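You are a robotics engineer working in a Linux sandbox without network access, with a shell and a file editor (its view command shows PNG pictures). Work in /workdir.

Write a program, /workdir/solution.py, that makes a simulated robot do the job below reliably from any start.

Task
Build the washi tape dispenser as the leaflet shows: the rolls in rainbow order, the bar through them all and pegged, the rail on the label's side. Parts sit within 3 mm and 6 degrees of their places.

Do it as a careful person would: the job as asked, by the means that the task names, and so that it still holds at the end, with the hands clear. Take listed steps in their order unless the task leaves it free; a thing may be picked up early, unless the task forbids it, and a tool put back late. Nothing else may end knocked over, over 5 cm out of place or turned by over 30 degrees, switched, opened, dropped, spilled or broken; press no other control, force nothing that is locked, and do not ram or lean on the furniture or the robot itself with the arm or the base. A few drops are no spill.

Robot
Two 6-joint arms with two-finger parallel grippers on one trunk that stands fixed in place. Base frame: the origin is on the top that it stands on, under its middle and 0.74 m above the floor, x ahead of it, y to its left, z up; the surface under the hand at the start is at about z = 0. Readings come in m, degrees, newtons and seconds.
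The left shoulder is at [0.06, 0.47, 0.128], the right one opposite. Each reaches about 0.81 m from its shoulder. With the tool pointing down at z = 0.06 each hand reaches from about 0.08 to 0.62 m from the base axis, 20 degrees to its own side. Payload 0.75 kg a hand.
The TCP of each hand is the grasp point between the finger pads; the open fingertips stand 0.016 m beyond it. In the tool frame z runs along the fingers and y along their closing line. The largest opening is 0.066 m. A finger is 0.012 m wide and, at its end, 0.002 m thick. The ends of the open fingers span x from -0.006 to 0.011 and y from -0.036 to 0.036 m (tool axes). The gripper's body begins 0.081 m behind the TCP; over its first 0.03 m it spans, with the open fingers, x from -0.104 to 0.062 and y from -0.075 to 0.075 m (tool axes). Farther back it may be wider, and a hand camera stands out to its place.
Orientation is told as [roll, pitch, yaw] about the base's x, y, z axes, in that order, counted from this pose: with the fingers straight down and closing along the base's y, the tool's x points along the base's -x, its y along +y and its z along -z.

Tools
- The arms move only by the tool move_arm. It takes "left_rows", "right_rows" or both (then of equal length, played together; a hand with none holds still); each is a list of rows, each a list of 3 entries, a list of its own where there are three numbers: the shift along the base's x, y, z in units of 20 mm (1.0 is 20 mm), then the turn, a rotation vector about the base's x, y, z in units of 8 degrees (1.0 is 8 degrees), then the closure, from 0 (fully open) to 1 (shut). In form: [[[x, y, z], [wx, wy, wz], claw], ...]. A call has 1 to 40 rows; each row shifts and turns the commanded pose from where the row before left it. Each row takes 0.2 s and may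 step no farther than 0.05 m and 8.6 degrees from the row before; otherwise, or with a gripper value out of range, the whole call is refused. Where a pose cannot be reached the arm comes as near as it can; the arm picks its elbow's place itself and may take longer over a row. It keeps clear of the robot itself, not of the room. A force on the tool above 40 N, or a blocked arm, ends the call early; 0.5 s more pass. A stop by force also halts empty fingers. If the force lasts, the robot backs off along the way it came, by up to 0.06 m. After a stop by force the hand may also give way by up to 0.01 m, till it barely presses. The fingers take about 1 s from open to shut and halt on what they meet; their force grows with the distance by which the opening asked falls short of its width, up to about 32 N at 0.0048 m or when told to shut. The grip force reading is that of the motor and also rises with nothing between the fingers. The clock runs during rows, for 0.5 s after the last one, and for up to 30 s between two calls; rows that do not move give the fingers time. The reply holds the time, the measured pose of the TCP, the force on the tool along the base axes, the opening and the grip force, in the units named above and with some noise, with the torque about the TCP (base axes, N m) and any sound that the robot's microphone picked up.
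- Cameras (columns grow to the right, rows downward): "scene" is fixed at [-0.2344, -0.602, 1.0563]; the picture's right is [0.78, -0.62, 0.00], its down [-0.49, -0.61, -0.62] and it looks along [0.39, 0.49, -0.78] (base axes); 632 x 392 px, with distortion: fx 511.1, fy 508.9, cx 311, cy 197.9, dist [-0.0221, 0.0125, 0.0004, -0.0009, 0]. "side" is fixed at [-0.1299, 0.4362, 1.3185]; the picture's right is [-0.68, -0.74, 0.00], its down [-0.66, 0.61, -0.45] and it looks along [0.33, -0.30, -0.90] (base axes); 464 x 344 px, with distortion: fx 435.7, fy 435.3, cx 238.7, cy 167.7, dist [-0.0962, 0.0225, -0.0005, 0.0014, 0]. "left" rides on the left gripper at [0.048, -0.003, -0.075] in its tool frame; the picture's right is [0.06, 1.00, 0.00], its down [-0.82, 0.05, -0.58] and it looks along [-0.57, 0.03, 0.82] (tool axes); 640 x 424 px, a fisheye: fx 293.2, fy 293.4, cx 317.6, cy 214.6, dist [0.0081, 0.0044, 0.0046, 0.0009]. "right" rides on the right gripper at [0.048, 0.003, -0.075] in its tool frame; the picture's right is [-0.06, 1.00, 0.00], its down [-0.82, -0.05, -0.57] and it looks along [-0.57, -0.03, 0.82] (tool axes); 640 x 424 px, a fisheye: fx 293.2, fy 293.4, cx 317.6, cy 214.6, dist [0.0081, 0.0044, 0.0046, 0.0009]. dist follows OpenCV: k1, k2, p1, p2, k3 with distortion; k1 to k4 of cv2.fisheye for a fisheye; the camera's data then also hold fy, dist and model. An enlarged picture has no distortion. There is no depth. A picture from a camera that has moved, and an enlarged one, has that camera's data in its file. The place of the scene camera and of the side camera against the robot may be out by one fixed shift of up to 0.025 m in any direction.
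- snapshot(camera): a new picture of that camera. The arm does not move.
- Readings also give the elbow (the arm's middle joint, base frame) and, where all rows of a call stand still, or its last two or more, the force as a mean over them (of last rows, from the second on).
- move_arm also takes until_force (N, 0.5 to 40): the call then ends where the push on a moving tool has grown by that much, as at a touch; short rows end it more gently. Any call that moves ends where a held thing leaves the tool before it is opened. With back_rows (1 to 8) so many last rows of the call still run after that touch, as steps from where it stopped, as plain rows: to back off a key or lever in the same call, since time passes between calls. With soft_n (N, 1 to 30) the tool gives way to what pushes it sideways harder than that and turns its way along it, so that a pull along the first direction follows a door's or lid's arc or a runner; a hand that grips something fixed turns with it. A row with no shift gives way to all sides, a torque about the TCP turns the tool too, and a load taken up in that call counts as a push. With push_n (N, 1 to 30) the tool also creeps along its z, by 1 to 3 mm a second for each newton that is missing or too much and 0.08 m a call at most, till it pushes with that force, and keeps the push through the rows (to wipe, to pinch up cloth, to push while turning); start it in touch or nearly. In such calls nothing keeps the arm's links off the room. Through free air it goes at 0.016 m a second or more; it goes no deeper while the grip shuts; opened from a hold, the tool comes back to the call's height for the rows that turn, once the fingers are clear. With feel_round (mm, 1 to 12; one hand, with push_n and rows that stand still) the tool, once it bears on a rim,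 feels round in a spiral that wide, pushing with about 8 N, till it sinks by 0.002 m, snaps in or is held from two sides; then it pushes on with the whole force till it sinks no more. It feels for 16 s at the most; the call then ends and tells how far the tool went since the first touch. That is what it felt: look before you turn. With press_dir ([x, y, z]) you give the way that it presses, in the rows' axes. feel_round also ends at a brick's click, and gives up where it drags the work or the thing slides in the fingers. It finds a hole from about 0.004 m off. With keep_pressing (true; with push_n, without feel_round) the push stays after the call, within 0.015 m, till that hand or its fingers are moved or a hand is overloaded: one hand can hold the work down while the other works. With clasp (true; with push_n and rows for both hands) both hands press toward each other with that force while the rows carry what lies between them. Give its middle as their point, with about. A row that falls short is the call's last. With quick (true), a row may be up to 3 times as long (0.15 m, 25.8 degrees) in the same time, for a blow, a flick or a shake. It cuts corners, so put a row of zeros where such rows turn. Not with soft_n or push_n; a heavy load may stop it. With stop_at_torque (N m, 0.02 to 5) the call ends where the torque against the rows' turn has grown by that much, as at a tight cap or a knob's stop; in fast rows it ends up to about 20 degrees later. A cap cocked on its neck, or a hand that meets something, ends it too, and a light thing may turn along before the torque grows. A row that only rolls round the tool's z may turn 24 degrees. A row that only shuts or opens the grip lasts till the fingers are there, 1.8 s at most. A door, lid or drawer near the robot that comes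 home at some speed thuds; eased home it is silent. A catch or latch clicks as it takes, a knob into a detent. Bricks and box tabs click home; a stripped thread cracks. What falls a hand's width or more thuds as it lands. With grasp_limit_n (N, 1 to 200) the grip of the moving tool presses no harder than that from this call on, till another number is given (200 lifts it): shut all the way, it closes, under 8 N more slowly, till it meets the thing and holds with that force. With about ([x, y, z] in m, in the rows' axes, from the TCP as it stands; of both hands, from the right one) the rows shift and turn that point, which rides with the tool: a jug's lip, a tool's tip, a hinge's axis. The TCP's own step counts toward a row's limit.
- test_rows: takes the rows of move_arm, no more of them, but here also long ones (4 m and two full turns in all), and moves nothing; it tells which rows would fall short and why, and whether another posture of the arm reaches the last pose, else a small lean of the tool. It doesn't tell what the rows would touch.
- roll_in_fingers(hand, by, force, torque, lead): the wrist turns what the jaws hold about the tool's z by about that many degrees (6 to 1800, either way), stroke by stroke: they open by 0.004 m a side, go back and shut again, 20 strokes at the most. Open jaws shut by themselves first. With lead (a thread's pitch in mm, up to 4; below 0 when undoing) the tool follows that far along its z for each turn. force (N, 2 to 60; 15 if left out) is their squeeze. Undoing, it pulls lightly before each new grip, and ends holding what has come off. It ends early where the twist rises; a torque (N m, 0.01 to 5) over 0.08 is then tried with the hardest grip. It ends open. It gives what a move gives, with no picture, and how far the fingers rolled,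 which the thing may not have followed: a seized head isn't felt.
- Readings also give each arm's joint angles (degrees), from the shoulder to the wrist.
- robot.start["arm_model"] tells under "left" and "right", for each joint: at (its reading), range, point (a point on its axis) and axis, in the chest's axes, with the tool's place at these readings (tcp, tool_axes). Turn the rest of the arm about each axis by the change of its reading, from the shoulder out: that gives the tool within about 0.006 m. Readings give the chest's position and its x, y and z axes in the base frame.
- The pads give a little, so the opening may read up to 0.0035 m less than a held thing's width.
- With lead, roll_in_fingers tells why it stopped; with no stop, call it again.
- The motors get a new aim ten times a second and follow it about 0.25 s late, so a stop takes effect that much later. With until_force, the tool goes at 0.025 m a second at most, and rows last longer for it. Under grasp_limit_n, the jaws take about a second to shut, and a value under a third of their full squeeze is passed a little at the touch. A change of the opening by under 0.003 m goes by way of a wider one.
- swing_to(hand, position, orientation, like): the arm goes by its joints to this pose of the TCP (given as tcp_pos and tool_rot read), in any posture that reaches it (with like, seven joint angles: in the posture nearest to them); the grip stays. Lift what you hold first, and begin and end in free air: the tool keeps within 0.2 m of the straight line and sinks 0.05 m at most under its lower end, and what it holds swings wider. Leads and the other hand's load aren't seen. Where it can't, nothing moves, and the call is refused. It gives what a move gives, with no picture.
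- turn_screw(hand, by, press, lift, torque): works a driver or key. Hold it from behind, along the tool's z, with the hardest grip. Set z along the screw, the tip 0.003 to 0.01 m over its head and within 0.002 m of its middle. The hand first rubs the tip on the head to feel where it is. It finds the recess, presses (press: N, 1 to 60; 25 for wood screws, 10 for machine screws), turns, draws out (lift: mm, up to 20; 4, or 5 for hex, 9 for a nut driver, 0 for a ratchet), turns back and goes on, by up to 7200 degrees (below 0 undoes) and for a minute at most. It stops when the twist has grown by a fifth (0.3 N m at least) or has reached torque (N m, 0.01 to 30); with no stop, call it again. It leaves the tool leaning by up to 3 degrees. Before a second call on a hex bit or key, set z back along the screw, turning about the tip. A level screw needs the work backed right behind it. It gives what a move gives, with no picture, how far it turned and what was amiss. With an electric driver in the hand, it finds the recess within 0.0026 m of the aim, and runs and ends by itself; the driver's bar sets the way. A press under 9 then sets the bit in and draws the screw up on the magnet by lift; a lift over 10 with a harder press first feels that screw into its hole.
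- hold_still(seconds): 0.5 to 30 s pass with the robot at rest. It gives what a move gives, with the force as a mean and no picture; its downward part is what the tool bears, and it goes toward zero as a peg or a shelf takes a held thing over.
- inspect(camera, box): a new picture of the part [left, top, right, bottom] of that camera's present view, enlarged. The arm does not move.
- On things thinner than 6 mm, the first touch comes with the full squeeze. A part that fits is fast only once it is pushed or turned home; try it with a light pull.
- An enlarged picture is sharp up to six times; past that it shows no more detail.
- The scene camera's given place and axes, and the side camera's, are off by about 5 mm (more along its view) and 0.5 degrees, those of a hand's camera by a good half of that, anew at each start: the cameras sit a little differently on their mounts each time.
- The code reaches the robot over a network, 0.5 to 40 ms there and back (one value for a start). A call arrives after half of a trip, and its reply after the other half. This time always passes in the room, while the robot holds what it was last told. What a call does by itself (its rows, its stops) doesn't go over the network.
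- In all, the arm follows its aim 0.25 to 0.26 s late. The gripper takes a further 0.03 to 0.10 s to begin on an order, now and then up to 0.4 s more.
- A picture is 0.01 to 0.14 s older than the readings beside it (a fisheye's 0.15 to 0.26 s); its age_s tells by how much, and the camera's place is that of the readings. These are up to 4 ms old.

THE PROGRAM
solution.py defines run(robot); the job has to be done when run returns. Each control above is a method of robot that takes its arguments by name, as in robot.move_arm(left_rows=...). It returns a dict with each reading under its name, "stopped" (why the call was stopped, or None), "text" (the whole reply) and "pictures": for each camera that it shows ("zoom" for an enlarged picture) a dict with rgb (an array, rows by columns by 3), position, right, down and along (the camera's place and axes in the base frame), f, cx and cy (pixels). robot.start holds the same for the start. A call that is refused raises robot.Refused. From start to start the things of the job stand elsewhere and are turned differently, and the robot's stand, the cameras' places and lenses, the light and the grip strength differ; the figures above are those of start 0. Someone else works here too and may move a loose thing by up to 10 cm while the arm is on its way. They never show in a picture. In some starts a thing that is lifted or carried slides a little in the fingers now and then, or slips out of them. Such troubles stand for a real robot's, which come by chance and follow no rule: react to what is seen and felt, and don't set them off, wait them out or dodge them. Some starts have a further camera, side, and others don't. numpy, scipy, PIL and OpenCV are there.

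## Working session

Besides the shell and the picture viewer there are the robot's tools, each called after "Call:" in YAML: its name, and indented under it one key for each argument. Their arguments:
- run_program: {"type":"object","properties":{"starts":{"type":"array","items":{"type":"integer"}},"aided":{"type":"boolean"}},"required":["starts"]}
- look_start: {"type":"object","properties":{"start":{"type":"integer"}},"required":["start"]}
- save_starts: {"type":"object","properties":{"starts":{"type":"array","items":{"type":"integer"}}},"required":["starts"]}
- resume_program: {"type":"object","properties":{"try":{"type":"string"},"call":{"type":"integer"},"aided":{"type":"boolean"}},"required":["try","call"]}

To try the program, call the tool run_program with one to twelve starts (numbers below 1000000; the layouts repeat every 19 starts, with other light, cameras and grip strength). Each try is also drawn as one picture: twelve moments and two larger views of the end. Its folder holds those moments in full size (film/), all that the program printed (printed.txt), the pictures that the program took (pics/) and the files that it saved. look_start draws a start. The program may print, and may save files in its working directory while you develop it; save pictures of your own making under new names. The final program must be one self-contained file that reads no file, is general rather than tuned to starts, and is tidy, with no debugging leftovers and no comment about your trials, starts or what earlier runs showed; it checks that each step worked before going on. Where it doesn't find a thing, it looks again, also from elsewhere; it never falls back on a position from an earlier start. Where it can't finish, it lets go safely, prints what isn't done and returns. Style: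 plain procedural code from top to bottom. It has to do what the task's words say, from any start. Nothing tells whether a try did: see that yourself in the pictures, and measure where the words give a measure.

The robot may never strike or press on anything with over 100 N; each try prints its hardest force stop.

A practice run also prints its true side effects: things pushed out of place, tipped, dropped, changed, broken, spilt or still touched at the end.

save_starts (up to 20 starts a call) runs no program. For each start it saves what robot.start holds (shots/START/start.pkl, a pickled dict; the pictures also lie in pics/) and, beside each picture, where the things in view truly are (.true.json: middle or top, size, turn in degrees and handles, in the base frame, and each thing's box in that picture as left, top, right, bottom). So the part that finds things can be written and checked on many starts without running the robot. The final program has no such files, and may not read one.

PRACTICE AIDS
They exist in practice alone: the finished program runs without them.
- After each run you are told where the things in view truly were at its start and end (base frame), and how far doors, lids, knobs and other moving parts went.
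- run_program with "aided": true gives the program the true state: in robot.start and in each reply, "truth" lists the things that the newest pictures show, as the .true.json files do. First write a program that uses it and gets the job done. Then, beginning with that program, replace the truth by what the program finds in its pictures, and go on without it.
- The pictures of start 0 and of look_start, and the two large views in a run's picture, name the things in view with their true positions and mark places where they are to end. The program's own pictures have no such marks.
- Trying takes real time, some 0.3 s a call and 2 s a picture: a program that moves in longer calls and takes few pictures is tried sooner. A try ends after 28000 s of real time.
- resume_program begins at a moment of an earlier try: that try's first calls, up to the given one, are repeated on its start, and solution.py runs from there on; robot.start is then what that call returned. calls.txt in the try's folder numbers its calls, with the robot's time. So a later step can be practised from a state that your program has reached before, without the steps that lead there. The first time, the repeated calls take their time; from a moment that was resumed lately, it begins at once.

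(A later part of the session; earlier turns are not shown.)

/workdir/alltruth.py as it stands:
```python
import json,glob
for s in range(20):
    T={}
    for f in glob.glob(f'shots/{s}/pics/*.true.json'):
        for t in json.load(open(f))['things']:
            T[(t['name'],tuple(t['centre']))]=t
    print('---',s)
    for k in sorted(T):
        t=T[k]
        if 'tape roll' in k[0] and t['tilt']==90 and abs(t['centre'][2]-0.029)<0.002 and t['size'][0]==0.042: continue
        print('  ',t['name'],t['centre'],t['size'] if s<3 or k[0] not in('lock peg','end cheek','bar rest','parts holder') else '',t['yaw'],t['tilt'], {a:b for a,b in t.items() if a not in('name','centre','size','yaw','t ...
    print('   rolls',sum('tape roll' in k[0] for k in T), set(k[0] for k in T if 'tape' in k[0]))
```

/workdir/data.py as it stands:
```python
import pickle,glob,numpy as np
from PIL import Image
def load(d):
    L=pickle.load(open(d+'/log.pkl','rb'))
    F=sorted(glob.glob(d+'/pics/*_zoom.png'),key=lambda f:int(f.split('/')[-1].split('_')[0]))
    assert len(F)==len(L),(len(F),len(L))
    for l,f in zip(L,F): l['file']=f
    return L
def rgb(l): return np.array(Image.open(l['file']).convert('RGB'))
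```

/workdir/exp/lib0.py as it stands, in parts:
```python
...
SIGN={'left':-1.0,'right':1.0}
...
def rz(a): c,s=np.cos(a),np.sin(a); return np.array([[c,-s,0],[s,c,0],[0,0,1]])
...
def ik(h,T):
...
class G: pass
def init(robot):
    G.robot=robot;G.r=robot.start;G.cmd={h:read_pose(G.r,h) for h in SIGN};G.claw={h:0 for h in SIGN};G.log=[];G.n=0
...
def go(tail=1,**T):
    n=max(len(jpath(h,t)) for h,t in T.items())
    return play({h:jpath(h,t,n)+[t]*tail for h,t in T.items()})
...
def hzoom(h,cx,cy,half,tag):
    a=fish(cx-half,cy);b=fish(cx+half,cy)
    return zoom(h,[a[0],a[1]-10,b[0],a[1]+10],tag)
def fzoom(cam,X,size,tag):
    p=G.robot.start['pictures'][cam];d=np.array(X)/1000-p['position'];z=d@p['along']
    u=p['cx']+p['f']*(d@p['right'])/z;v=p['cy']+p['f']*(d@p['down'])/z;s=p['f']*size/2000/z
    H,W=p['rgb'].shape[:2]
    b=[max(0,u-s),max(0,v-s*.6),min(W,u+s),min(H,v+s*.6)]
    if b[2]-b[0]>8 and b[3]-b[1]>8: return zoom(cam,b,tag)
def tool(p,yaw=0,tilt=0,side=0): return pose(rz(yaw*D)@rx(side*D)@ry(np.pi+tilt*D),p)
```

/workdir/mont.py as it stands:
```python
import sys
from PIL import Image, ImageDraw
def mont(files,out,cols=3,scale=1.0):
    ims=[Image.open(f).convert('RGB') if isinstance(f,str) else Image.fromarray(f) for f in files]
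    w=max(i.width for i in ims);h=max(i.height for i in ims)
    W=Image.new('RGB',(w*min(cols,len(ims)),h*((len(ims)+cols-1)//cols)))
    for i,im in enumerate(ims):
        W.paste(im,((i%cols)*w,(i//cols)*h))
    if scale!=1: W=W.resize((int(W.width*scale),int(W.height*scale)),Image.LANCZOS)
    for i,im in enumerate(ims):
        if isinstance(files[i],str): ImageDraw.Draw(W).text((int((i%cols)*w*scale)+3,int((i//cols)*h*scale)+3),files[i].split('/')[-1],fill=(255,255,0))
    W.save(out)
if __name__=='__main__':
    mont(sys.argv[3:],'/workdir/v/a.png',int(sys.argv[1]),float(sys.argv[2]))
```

View /workdir/v/a.png

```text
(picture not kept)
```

View /workdir/v/b.png

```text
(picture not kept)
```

```bash
cd /workdir
cat > src/a_geom.py <<'E'
import itertools
from types import SimpleNamespace as Record

import cv2
import numpy as np
from scipy.optimize import least_squares
from scipy.spatial import ConvexHull

DEG = np.pi / 180
X, Y, Z = np.eye(3)


# ---------------------------------------------------------------- poses

def unit(v):
    return v / (np.linalg.norm(v, axis=-1, keepdims=True) + 1e-12)


def wrap(angle):
    return (angle + np.pi) % (2 * np.pi) - np.pi


def rotation(vector):
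    return cv2.Rodrigues(np.array(vector, float))[0]


def rotvec(R):
    sine = 0.5 * np.array([R[2, 1] - R[1, 2], R[0, 2] - R[2, 0], R[1, 0] - R[0, 1]])
    angle = np.arctan2(np.linalg.norm(sine), 0.5 * (np.trace(R[:3, :3]) - 1))
    if angle > 3:
        return cv2.Rodrigues(np.ascontiguousarray(R[:3, :3]))[0].ravel()
    return unit(sine) * angle


def pose(R=np.eye(3), p=(0, 0, 0)):
    T = np.eye(4)
    T[:3, :3], T[:3, 3] = R, p
    return T


def shift(x=0.0, y=0.0, z=0.0):
    return pose(p=(x, y, z))


def turn(axis, degrees):
    return pose(rotation(axis * degrees * DEG))


def inverse(T):
    return pose(T[:3, :3].T, -T[:3, :3].T @ T[:3, 3])


def apply(T, points):
    return np.asarray(points, float) @ T[:3, :3].T + T[:3, 3]


def nudge(step):
    """The pose of a small step: three shifts, then a rotation vector."""
    return pose(rotation(step[3:]), step[:3])


def step_of(T):
    return np.r_[T[:3, 3], rotvec(T)]


def adjoint(T):
    """Carries a small step from the frame T into the frame that T is given in."""
    R, A = T[:3, :3], np.zeros((6, 6))
    A[:3, :3] = A[3:, 3:] = R
    A[:3, 3:] = np.cross(T[:3, 3], R.T).T
    return A


def gap(A, B):
    """Distance in mm and angle in degrees between two poses."""
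    return np.linalg.norm(A[:3, 3] - B[:3, 3]), np.linalg.norm(rotvec(A[:3, :3].T @ B[:3, :3])) / DEG


def spread(mm, degrees):
    """A covariance of a pose from its standard deviations."""
    return np.diag(np.r_[np.ones(3) * mm, np.ones(3) * degrees * DEG] ** 2)


# ---------------------------------------------------------------- solids and their edges

def block(x, y, z):
    return np.array(list(itertools.product(x, y, z)), float)


def circle(radius, z, corners=32, centre=(0, 0)):
    a = np.arange(corners) * 2 * np.pi / corners
    return np.c_[centre[0] + radius * np.cos(a), centre[1] + radius * np.sin(a), np.full(corners, z)]


def edge_samples(a, b, normal_1, normal_2, pitch):
    """Rows of point, direction, the two face normals and the length that the point stands for."""
    length = np.linalg.norm(b - a)
    count = max(1, round(length / pitch))
    return [np.r_[a + (b - a) * (k + 0.5) / count, (b - a) / length, normal_1, normal_2, length / count]
            for k in range(count)]


def make_shape(solids, outlines=(), pitch=3.0):
    """A shape from the corners of convex solids and from closed outlines drawn on their faces."""
    planes, rows = [], []
    for corners in solids:
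        hull = ConvexHull(corners)
        planes.append(np.unique(hull.equations.round(5) + 0.0, axis=0))
        for face, neighbours in enumerate(hull.neighbors):
            for k, other in enumerate(neighbours):
                n1, n2 = hull.equations[face, :3], hull.equations[other, :3]
                if other > face and n1 @ n2 < 0.9999:
                    rows += edge_samples(*corners[np.delete(hull.simplices[face], k)], n1, n2, pitch)
    rows = np.array(rows)
    real = np.ones(len(rows), bool)
    for a, b in ((slice(6, 9), slice(9, 12)), (slice(9, 12), slice(6, 9))):
        inward = unit(rows[:, a] * np.sum(rows[:, a] * rows[:, b], 1, keepdims=True) - rows[:, b])
        beside = rows[:, :3] + 0.05 * rows[:, a] + 0.2 * inward
        for eq in planes:
            real &= (beside @ eq[:, :3].T + eq[:, 3]).max(1) > 0
    rows = list(rows[real])
    for corners, normal in outlines:
        corners = np.array(corners, float)
        for a, b in zip(corners, np.roll(corners, -1, 0)):
            inward = unit(np.cross(normal, b - a))
            rows += edge_samples(a, b, normal, inward * np.sign(inward @ (corners.mean(0) - a)), pitch)
    corners = np.vstack(solids)
    return Record(solids=solids, planes=planes, edges=np.array(rows), low=corners.min(0), high=corners.max(0),
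                  radius=np.linalg.norm(corners, axis=1).max())


def hidden_by(shape, eye, points, pad=-0.05):
    """Which of the lines from the eye to the points pass through the shape (all in its frame)."""
    hidden = np.zeros(len(points), bool)
    rays = points - eye
    for eq in shape.planes:
        start = eq[:, :3] @ eye + eq[:, 3] - pad
        slope = rays @ eq[:, :3].T + 1e-12
        at = -start / slope
        enter = np.where(slope < 0, at, 0).max(1).clip(0)
        leave = np.where(slope > 0, at, 1).min(1).clip(max=1)
        hidden |= enter < leave
    return hidden
E
cat > exp/v0.py <<'E'
exec(open('/workdir/src/a_geom.py').read())
import sys; sys.path.insert(0,'/workdir')
from data import *
def cam_pose(p): return pose(rotation(rotvec(np.c_[p['right'],p['down'],p['along']])) if 0 else (lambda u,s,v:u@v)(*np.linalg.svd(np.c_[p['right'],p['down'],p['along']])),np.array(p['position'])*1000)
def mkview(l):
    p=l['pic'];im=rgb(l)
    return Record(raw=im,img=cv2.GaussianBlur(im.astype(np.float32),(0,0),0.7),f=p['f'],c=np.array([p['cx'],p['cy']]),T=cam_pose(p))
def project(v,P): return v.c+v.f*P[...,:2]/P[...,2:]
def nontable(C):
    a=np.log((C[...,0]+4)/(C[...,1]+4)); return np.clip((a-0.0)/0.1,0,1)
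def visible(v,sh,T,outline_only=False):
    E=sh.edges;eye=inverse(T)[:3,3];ray=unit(eye-E[:,:3])
    f1=np.sum(ray*E[:,6:9],1);f2=np.sum(ray*E[:,9:12],1)
    sil=f1*f2<0;sharp=np.sum(E[:,6:9]*E[:,9:12],1)<0.8
    k=sil|(sharp&(f1>0)&(f2>0)&(not outline_only))
    E,sil=E[k],sil[k];P=apply(T,E[:,:3]);u=project(v,P);H,W=v.img.shape[:2]
    k=(P[:,2]>15)&(u[:,0]>3)&(u[:,0]<W-4)&(u[:,1]>3)&(u[:,1]<H-4)&~hidden_by(sh,eye,E[:,:3])
    E,sil,P,u=E[k],sil[k],P[k],u[k]
    t=project(v,P+E[:,3:6]@T[:3,:3].T*.1)-u;m=unit(np.c_[t[:,1],-t[:,0]])
    o=project(v,P+(E[:,6:9]+E[:,9:12])@T[:3,:3].T*.1)-u
    m*=np.sign(np.sum(o*m,1)+1e-12)[:,None]
    g=v.f/P[:,2:]*np.c_[m,-np.sum(m*P[:,:2],1)/P[:,2]]@T[:3,:3]
    return Record(u=u,m=m,J=np.c_[g,np.cross(E[:,:3],g)],sil=sil,E=E)
def cands(v,e,R,like):
    s=np.arange(-R-3,R+4,dtype=np.float32)
    U=(e.u[:,None]+e.m[:,None]*s[None,:,None]).astype(np.float32)
    C=cv2.remap(v.img,U[...,0],U[...,1],cv2.INTER_LINEAR,borderMode=cv2.BORDER_REPLICATE)
    d=C[:,2:]-C[:,:-2];mean=d.mean(2)
    g=np.sqrt(mean**2+3*((d-mean[...,None])**2).sum(2))
    a,b,c=g[:,1:-3],g[:,2:-2],g[:,3:-1]
    peak=(b>=a)&(b>c)
    at=s[3:-3]+np.clip(0.5*(a-c)/np.minimum(a-2*b+c,-1e-6),-.5,.5)
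    L=like(C)
    w=peak*np.clip((b-3)/12,0,1)*np.where(e.sil[:,None],L[:,:-6]*(1-0.8*L[:,6:]),0.3)
    k=np.argsort(-w,1)[:,:4]
    return np.take_along_axis(at,k,1),np.take_along_axis(w,k,1)
def fit(v,sh,T,like=nontable,Rs=(70,30,10,4,3),cov=spread(20,5),outline=True):
    T0=T;Pi=np.linalg.inv(cov)
    for R in Rs:
        e=visible(v,sh,T,outline or R>10)
        if len(e.u)<5: return T,0,9,None
        at,w=cands(v,e,R,like);x=np.zeros(6);x0=step_of(inverse(T0)@T)
        for sg in np.geomspace(R/2,max(R/8,0.5),8):
            r=at-(e.J@x)[:,None];p=w*np.exp(-.5*(r/sg)**2);p/=p.sum(1,keepdims=True)+0.1
            W=p.sum(1);Hh=(e.J.T*W)@e.J/sg**2
            x=x+np.linalg.solve(Hh+Pi,e.J.T@(p*r).sum(1)/sg**2-Pi@(x+x0))
        T=T@nudge(x)
    e.res=(p*r).sum(1)/(W+1e-9);e.W=W
    return T,np.mean(W>0.4),np.sqrt((p*r*r).sum()/(p.sum()+1e-9)),e
def draw(v,items,scale=1):
    im=cv2.resize(v.raw,None,fx=scale,fy=scale,interpolation=cv2.INTER_CUBIC)
    for sh,T in items:
        e=visible(v,sh,T)
        for u,s in zip(e.u,e.sil): cv2.circle(im,tuple(np.round(((u+.5)*scale-.5)*16).astype(int).tolist()),12,(255,0,255) if s else (0,255,255),-1,cv2.LINE_AA,4)
    return im
def ortho(v,T,o,ex,ey,xr,yr,ppm=8,gain=1,grid=5):
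    xs=np.arange(xr[0],xr[1],1/ppm);ys=np.arange(yr[1],yr[0],-1/ppm)
    P=np.array(o,float)+xs[None,:,None]*ex+ys[:,None,None]*ey
    U=project(v,apply(T,P)).astype(np.float32)
    im=np.clip(cv2.remap(v.raw,U[...,0],U[...,1],cv2.INTER_CUBIC)*float(gain),0,255).astype(np.uint8)
    if grid:
      for x in range(int(np.ceil(xr[0]/grid))*grid,int(xr[1]),grid):
        for y in range(int(np.ceil(yr[0]/grid))*grid,int(yr[1]),grid):
            cv2.circle(im,(round((x-xr[0])*ppm),round((yr[1]-y)*ppm)),1,(0,255,255),-1)
        if x%(2*grid)==0: cv2.putText(im,str(x),(round((x-xr[0])*ppm)-8,12),0,.4,(255,255,0))
      for y in range(int(np.ceil(yr[0]/grid))*grid,int(yr[1]),grid):
        if y%(2*grid)==0: cv2.putText(im,str(y),(0,round((yr[1]-y)*ppm)+4),0,.4,(255,255,0))
    return im
def truth(L,name):
    out={}
    for l in L:
        for t in l['truth']:
            if t['name']==name: out[tuple(t['centre'])]=t
    return list(out.values())
def tpose(t,z=None):
    c=np.array(t['centre'])*1000
    if z is not None:c[2]=z
    return shift(*c)@turn(Z,t['yaw'])
E
cat > exp/m1.py <<'E'
from v0 import *
from mont import mont
BASE=make_shape([block((-85,85),(-40,40),(0,24)),block((-85,-59),(-40,40),(24,30)),block((59,85),(-40,40),(24,30))])
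out={}
for s in (13,5,12,1):
    L=load(f'/workdir/runs/005_start{s}');B=tpose(truth(L,'dispenser base')[0],0);ims=[]
    for i,l in enumerate(L):
        if l['tag']!='dispenser base' or l['cam'] not in('left','right'):continue
        v=mkview(l);T,q,r,e=fit(v,BASE,inverse(v.T)@B)
        out[s,i]=T
        Ct=B@inverse(T)
        if s==13: print(i,l['cam'],round(q,2),round(r,2),np.round(Ct[:3,3]-v.T[:3,3],1),np.round(rotvec(Ct[:3,:3]@v.T[:3,:3].T)/DEG,1),np.round(inverse(T)[:3,3]))
pickle.dump(out,open('/workdir/exp/basefit.pkl','wb'))
E
cd exp && time python3 m1.py
```

```text
12 left 0.8 0.42 [-16.1 -13.7  18.4] [-0.4 -3.7 -6.1] [ 36. -57. 253.]
13 left 0.71 0.51 [ -8.3 -16.5  11.2] [-1.5 -3.1 -4.6] [-98.  -5. 219.]
14 left 0.96 0.57 [ -5.8 -17.8  14.5] [-0.9 -2.9 -6.1] [-39. -24. 203.]
15 left 0.91 0.55 [ -0.  -13.2   6.8] [-2.6 -0.2 -4.9] [-47.  18. 199.]
16 left 0.81 0.63 [ 0.6 -8.2  9. ] [-3.2 -0.7 -5.3] [-28.  13. 206.]
17 left 0.85 0.55 [-6.4 -9.4 12. ] [-1.5 -2.6 -5.8] [ 38.   3. 220.]
18 left 0.96 0.41 [-3.7 -9.1  8.4] [-1.3 -3.3 -4.9] [-21. -23. 250.]
19 left 0.86 0.52 [-6.6 -6.6 10.1] [-0.9 -3.1 -5.7] [ 36. -21. 220.]
20 left 0.75 0.39 [-0.6 -1.2  4.4] [-2.2 -2.4 -5. ] [-31. -43. 186.]
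21 left 0.82 0.39 [-9.1 -3.4  5.3] [-1.1 -4.1 -4.9] [-12. -12. 225.]
22 left 0.95 0.48 [-8.6 -2.2  5.1] [-2.3 -2.8 -4.1] [-45.  -6. 225.]
23 left 0.74 0.35 [-14.4  -4.5   9.9] [-1.4 -2.2 -5.6] [ 21.  52. 179.]
24 left 0.76 0.49 [-13.8  -3.4   9.4] [-0.4 -5.2 -5.3] [  8. -46. 233.]
25 left 0.86 0.52 [-17.9  -5.9  11.7] [-0.7 -4.3 -5.9] [ 16.  -9. 234.]
38 right 0.84 0.53 [-11.6  -5.8  -0. ] [-1.7 -4.4  4.4] [ 45. -27. 194.]
39 right 0.93 0.54 [-4.5 -8.   3.1] [-0.6 -2.4  3.5] [  2. -28. 235.]
40 right 0.89 0.39 [-6.5 -3.8 -2.2] [-2.5 -3.9  4.3] [ 31.   9. 190.]
41 right 0.87 0.55 [ 1.6 -1.2  0.7] [-2.9 -1.6  3. ] [ 40.  -7. 259.]
42 right 0.68 0.42 [  4.6 -13.6   4.3] [-0.6 -2.3  4. ] [ 64.  90. 178.]
43 right 0.85 0.45 [ 3.  -2.6  3.1] [-2.2 -1.5  3.9] [-46.  22. 211.]
44 right 0.86 0.39 [ 0.2 -1.9  5. ] [-2.3 -1.9  3. ] [ 13.   8. 258.]
45 right 0.59 0.44 [ 14.5 -18.2   3.8] [ 0.9 -1.3  5.4] [ 10. 119. 221.]
46 right 0.6 0.39 [-8.1 -7.6  7.6] [-1.7 -6.1  3.5] [-31.  98. 187.]
47 right 0.81 0.49 [9.1 3.4 4.3] [-2.7 -0.9  4.1] [-49.  40. 208.]
48 right 0.8 0.47 [2.1 3.7 6.9] [-2.4 -2.3  3.7] [ -1.  11. 224.]
49 right 0.7 0.52 [2.4 4.3 3.7] [-2.  -2.   4.4] [-107.    6.  185.]
50 right 0.93 0.51 [-1.   0.7  4.6] [-0.9 -2.   3.7] [-88. -23. 216.]
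51 right 0.86 0.49 [-2.5  3.   5.9] [-2.  -2.5  3.5] [  6. -15. 235.]
real	0m3.342s
user	0m3.180s
sys	0m0.179s
```

```bash
cd /workdir/exp && cat > m2.py <<'E'
from v0 import *
from mont import mont
BASE=make_shape([block((-85,85),(-40,40),(0,24)),block((-85,-59),(-40,40),(24,30)),block((59,85),(-40,40),(24,30))])
ims=[]
for s,i in ((13,8),(13,4),(5,4),(12,8)):
    L=load(f'/workdir/runs/005_start{s}');B=tpose(truth(L,'dispenser base')[0],0)
    v=mkview(L[i]);T,q,r,e=fit(v,BASE,inverse(v.T)@B,cov=spread(10,0.5));print(q,r,inverse(T)[:3,3])
    if (s,i)==(13,8): ims.append(ortho(v,T,(0,0,30),X,Y,(-92,92),(-45,45),8,2))
    else:
        sg=np.sign(inverse(T)[1,3]); ims.append(ortho(v,T,(0,40*sg,0),X,Z,(-92,92),(-4,42),8,2.5))
Image.fromarray(np.vstack(ims)).save('/workdir/v/a.png')
E
python3 m2.py
```

```text
0.845360824742268 0.3379530768781912 [ 136.88270582   16.22713354 1001.01408988]
0.7309644670050761 0.4048013367392946 [ 610.62489234 -361.41678185  745.24113808]
0.5207373271889401 0.544696113342888 [1163.32415232  957.07784673  990.95418926]
0.410958904109589 0.20439636035541592 [ -213.85285079 -1121.61415436   505.07718929]
```

View /workdir/v/a.png

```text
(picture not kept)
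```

```bash
cd /workdir && cat > exp/e2.py <<'E'
def run(robot):
    init(robot);t0=time.time()
    th={}
    for t in robot.start['truth']: th.setdefault(t['name'],[]).append(t)
    park={h:tool([250,-SIGN[h]*420,260],SIGN[h]*15) for h in SIGN}
    go(**park)
    def at(n,x=0,k=0):
        t=th[n][k];return np.array(t['centre'])*1000+rz(t['yaw']*D)[:,0]*x
    for cam in ('scene','side'):
        for n,x,k,s in (('end cheek',0,0,130),('end cheek',0,1,130),('lock peg',0,0,60),('lock peg',0,1,60),('dotted tape roll',0,2,110),('notched rail',0,0,200),('spindle bar',0,0,220)):
            fzoom(cam,at(n,x,k),s,n)
    # low looks with the hands
    def low(h,name,k,az,dist,el):
        c=at(name,0,k)
        T=tool([0,0,0],az,-(90-35-el))
        T[:3,3]=c-(rz(az*D)@np.array([np.cos(el*D),0,-np.sin(el*D)]))*dist-T[:3,:3]@np.array([48,0,-75])+[0,0,25]
        if ik(h,T) is None: print('no',name);return
        go(**{h:T});hzoom(h,0,-0.25,0.55,name);hzoom(h,0,-0.15,0.25,name)
    low('left','end cheek',0,th['end cheek'][0]['yaw'],170,15)
    go(left=park['left'])
    low('right','notched rail',0,th['notched rail'][0]['yaw']+100,190,22)
    go(right=park['right'])
    cams={c:robot.start['pictures'][c]['position']*1000 for c in ('scene','side')}
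    cam=min(cams,key=lambda c:cams[c][2]);h='right' if cams[cam][1]>0 else 'left'
    p=np.array([250,-SIGN[h]*100,170.]);d=cams[cam]-p;az=np.arctan2(d[1],d[0])/D;el=np.arctan2(d[2],np.hypot(d[0],d[1]))/D
    for T in (tool(p,az,-el),tool(p,az+90,0,-el)):
        if ik(h,T) is None: continue
        for c in (0,1):
            G.claw[h]=c;go(tail=5,**{h:T})
            fzoom(cam,p-T[:3,2]*10,110,'finger');fzoom(cam,p-T[:3,2]*100,450,'hand');hzoom(h,0,-0.1,0.5,'own')
    G.claw[h]=0
    go(**park)
    # take the base by its long wall
    t=th['dispenser base'][0];Rb=rz(t['yaw']*D);c=at('dispenser base')
    hd=np.arctan2(c[1]+470,c[0]-60)/D;yaw=hd+((t['yaw']-hd+90)%180-90)
    p=c+Rb@[9.5,28,0]
    G.claw['right']=0.2
    for z in (90,50,26):
        go(right=tool([p[0],p[1],z],yaw));hzoom('right',0,-0.45,0.7,'grab')
        print(G.r['right_tcp_pos'],G.r['right_contact_force'])
    G.claw['right']=1;go(tail=6,right=G.cmd['right']);print(G.r['right_gripper_width'],G.r['right_finger_force'],G.r['right_contact_force'])
    hzoom('right',0,-0.45,0.7,'grab')
    go(tail=6,right=tool([p[0],p[1],70],yaw));print(G.r['right_gripper_width'],G.r['right_tcp_pos'],G.r['right_contact_force'],G.r['right_torque'])
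    hzoom('right',0,-0.45,0.7,'grab');fzoom('scene',c+[0,0,40],300,'grab');print([t for t in G.log[-1]['truth'] if t['name']=='dispenser base'])
    go(right=tool([p[0]+60,p[1]+10,70],yaw+40));go(right=tool([p[0]+60,p[1]+10,28],yaw+40))
    G.claw['right']=0.2;go(tail=6,right=G.cmd['right']);go(right=tool([p[0]+60,p[1]+10,100],yaw+40))
E
cat exp/lib0.py exp/e2.py > solution.py
```

```text
(no output)
```

Call:
run_program:
  starts: [12,18]
  aided: true

```text
start 12: the program ran to its end; ended at 45 s after 55 calls; force stops 1, the hardest at 40 N; side effects: none; picture: runs/006_start12/film.png
truly, at the start (base frame, m): dispenser base middle [0.23, -0.048, 0.015], turned -8.0 degrees; dotted tape roll middle [0.225, 0.16, 0.029], turned -178.0 degrees; dotted tape roll middle [0.22, 0.31, 0.029], turned -178.0 degrees; dotted tape roll middle [0.228, 0.06, 0.029], turned -178.0 degrees; dotted tape roll middle [0.224, 0.21, 0.029], turned -178.0 degrees; dotted tape roll middle [0.227, 0.11, 0.029], turned -178.0 degrees; dotted tape roll middle [0.222, 0.26, 0.029], turned -178.0 degrees; end cheek middle [0.483, 0.204, 0.035], turned -94.0 degrees; lock peg middle [0.397, 0.187, 0.006], turned 4.0 degrees; end cheek middle [0.479, 0.149, 0.035], turned -94.0 degrees; lock peg middle [0.331, -0.317, 0.006], turned 94.0 degrees; spindle bar middle [0.237, -0.253, 0.018], turned -81.0 degrees; notched rail middle [0.288, -0.246, 0.016], turned -81.0 degrees; parts holder middle [0.478, 0.129, 0.011], turned -94.0 degrees; leaflet middle [0.525, -0.235, 0.133], turned -91.0 degrees; roll holder middle [0.223, 0.185, 0.007], turned -88.0 degrees
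truly, at the end (base frame, m): dispenser base middle [0.234, -0.037, 0.015], turned -8.0 degrees; dotted tape roll middle [0.225, 0.16, 0.029], turned -178.0 degrees; dotted tape roll middle [0.22, 0.31, 0.029], turned -178.0 degrees; dotted tape roll middle [0.228, 0.06, 0.029], turned -178.0 degrees; dotted tape roll middle [0.224, 0.21, 0.029], turned -178.0 degrees; dotted tape roll middle [0.227, 0.11, 0.029], turned -178.0 degrees; dotted tape roll middle [0.222, 0.26, 0.029], turned -178.0 degrees; end cheek middle [0.483, 0.204, 0.035], turned -94.0 degrees; lock peg middle [0.397, 0.187, 0.006], turned 4.0 degrees; end cheek middle [0.479, 0.149, 0.035], turned -94.0 degrees; lock peg middle [0.331, -0.317, 0.006], turned 94.0 degrees; spindle bar middle [0.237, -0.253, 0.018], turned -81.0 degrees; notched rail middle [0.288, -0.246, 0.016], turned -81.0 degrees; roll holder middle [0.223, 0.185, 0.007], turned -88.0 degrees; parts holder middle [0.478, 0.129, 0.011], turned -94.0 degrees; bar rest middle [0.262, -0.249, 0.007], turned -81.0 degrees
[0.2384, -0.025, 0.0915] [-4.5, -10.6, -0.5]
[0.2419, -0.0225, 0.0585] [0.4, 1.7, 3.9]
[0.2418, -0.0222, 0.0455] [-0.9, -0.3, 21.7]
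STOP stopped in row 1 (right hand): the force on the tool passed its limit at 40 N (the readings are from after the stop); the commanded pose is now the measured one
0.027 1.3 [-0.3, -1.7, -0.4]
0.0 [0.2419, -0.03, 0.0778] [0.5, 0.7, -5.7] [0.2, -0.09, 0.02]
[{'name': 'dispenser base', 'centre': [0.234, -0.037, 0.015], 'size': [0.17, 0.08, 0.03], 'yaw': -8.0, 'tilt': 0, 'foot_top_z': [0.0, 0.03]}]

start 18: the program ran to its end; ended at 48 s after 55 calls; force stops 1, the hardest at 40 N; side effects: none; picture: runs/006_start18/film.png
truly, at the start (base frame, m): dispenser base middle [0.322, -0.129, 0.015], turned -90.0 degrees; dotted tape roll middle [0.257, 0.12, 0.029], turned 177.0 degrees; dotted tape roll middle [0.265, 0.269, 0.029], turned 177.0 degrees; dotted tape roll middle [0.251, 0.02, 0.029], turned 177.0 degrees; dotted tape roll middle [0.26, 0.169, 0.029], turned 177.0 degrees; dotted tape roll middle [0.254, 0.07, 0.029], turned 177.0 degrees; dotted tape roll middle [0.262, 0.219, 0.029], turned 177.0 degrees; end cheek middle [0.382, 0.213, 0.035], turned -95.0 degrees; lock peg middle [0.378, 0.0, 0.006], turned 21.0 degrees; end cheek middle [0.378, 0.159, 0.035], turned -95.0 degrees; lock peg middle [0.139, 0.088, 0.006], turned 16.0 degrees; spindle bar middle [0.118, -0.247, 0.018], turned -98.0 degrees; notched rail middle [0.17, -0.254, 0.016], turned -98.0 degrees; parts holder middle [0.376, 0.139, 0.011], turned -95.0 degrees; roll holder middle [0.257, 0.145, 0.007], turned -93.0 degrees; bar rest middle [0.144, -0.251, 0.007], turned -98.0 degrees
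truly, at the end (base frame, m): dispenser base middle [0.322, -0.129, 0.015], turned -90.0 degrees; dotted tape roll middle [0.257, 0.12, 0.029], turned 177.0 degrees; dotted tape roll middle [0.265, 0.269, 0.029], turned 177.0 degrees; dotted tape roll middle [0.251, 0.02, 0.029], turned 177.0 degrees; dotted tape roll middle [0.26, 0.169, 0.029], turned 177.0 degrees; dotted tape roll middle [0.254, 0.07, 0.029], turned 177.0 degrees; dotted tape roll middle [0.262, 0.219, 0.029], turned 177.0 degrees; end cheek middle [0.382, 0.213, 0.035], turned -95.0 degrees; lock peg middle [0.378, 0.0, 0.006], turned 21.0 degrees; end cheek middle [0.378, 0.159, 0.035], turned -95.0 degrees; lock peg middle [0.139, 0.088, 0.006], turned 16.0 degrees; spindle bar middle [0.118, -0.247, 0.018], turned -98.0 degrees; notched rail middle [0.17, -0.254, 0.016], turned -98.0 degrees; leaflet middle [0.622, -0.037, 0.133], turned -102.0 degrees; parts holder middle [0.376, 0.139, 0.011], turned -95.0 degrees; bar rest middle [0.144, -0.251, 0.007], turned -98.0 degrees
[0.3473, -0.1429, 0.0902] [-7.3, -8.3, -0.5]
[0.35, -0.1397, 0.0547] [0.0, 1.5, 4.6]
STOP stopped in row 2 (right hand): the force on the tool passed its limit at 40 N (the readings are from after the stop); the commanded pose is now the measured one
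[0.3492, -0.1376, 0.037] [1.5, 3.1, -7.1]
0.0 25.3 [3.1, 3.7, -3.7]
0.0 [0.3506, -0.1375, 0.0796] [0.1, -0.1, -6.0] [0.14, -0.2, -0.02]
[{'name': 'dispenser base', 'centre': [0.322, -0.129, 0.015], 'size': [0.17, 0.08, 0.03], 'yaw': -90.0, 'tilt': 0, 'foot_top_z': [0.0, 0.03]}]
```

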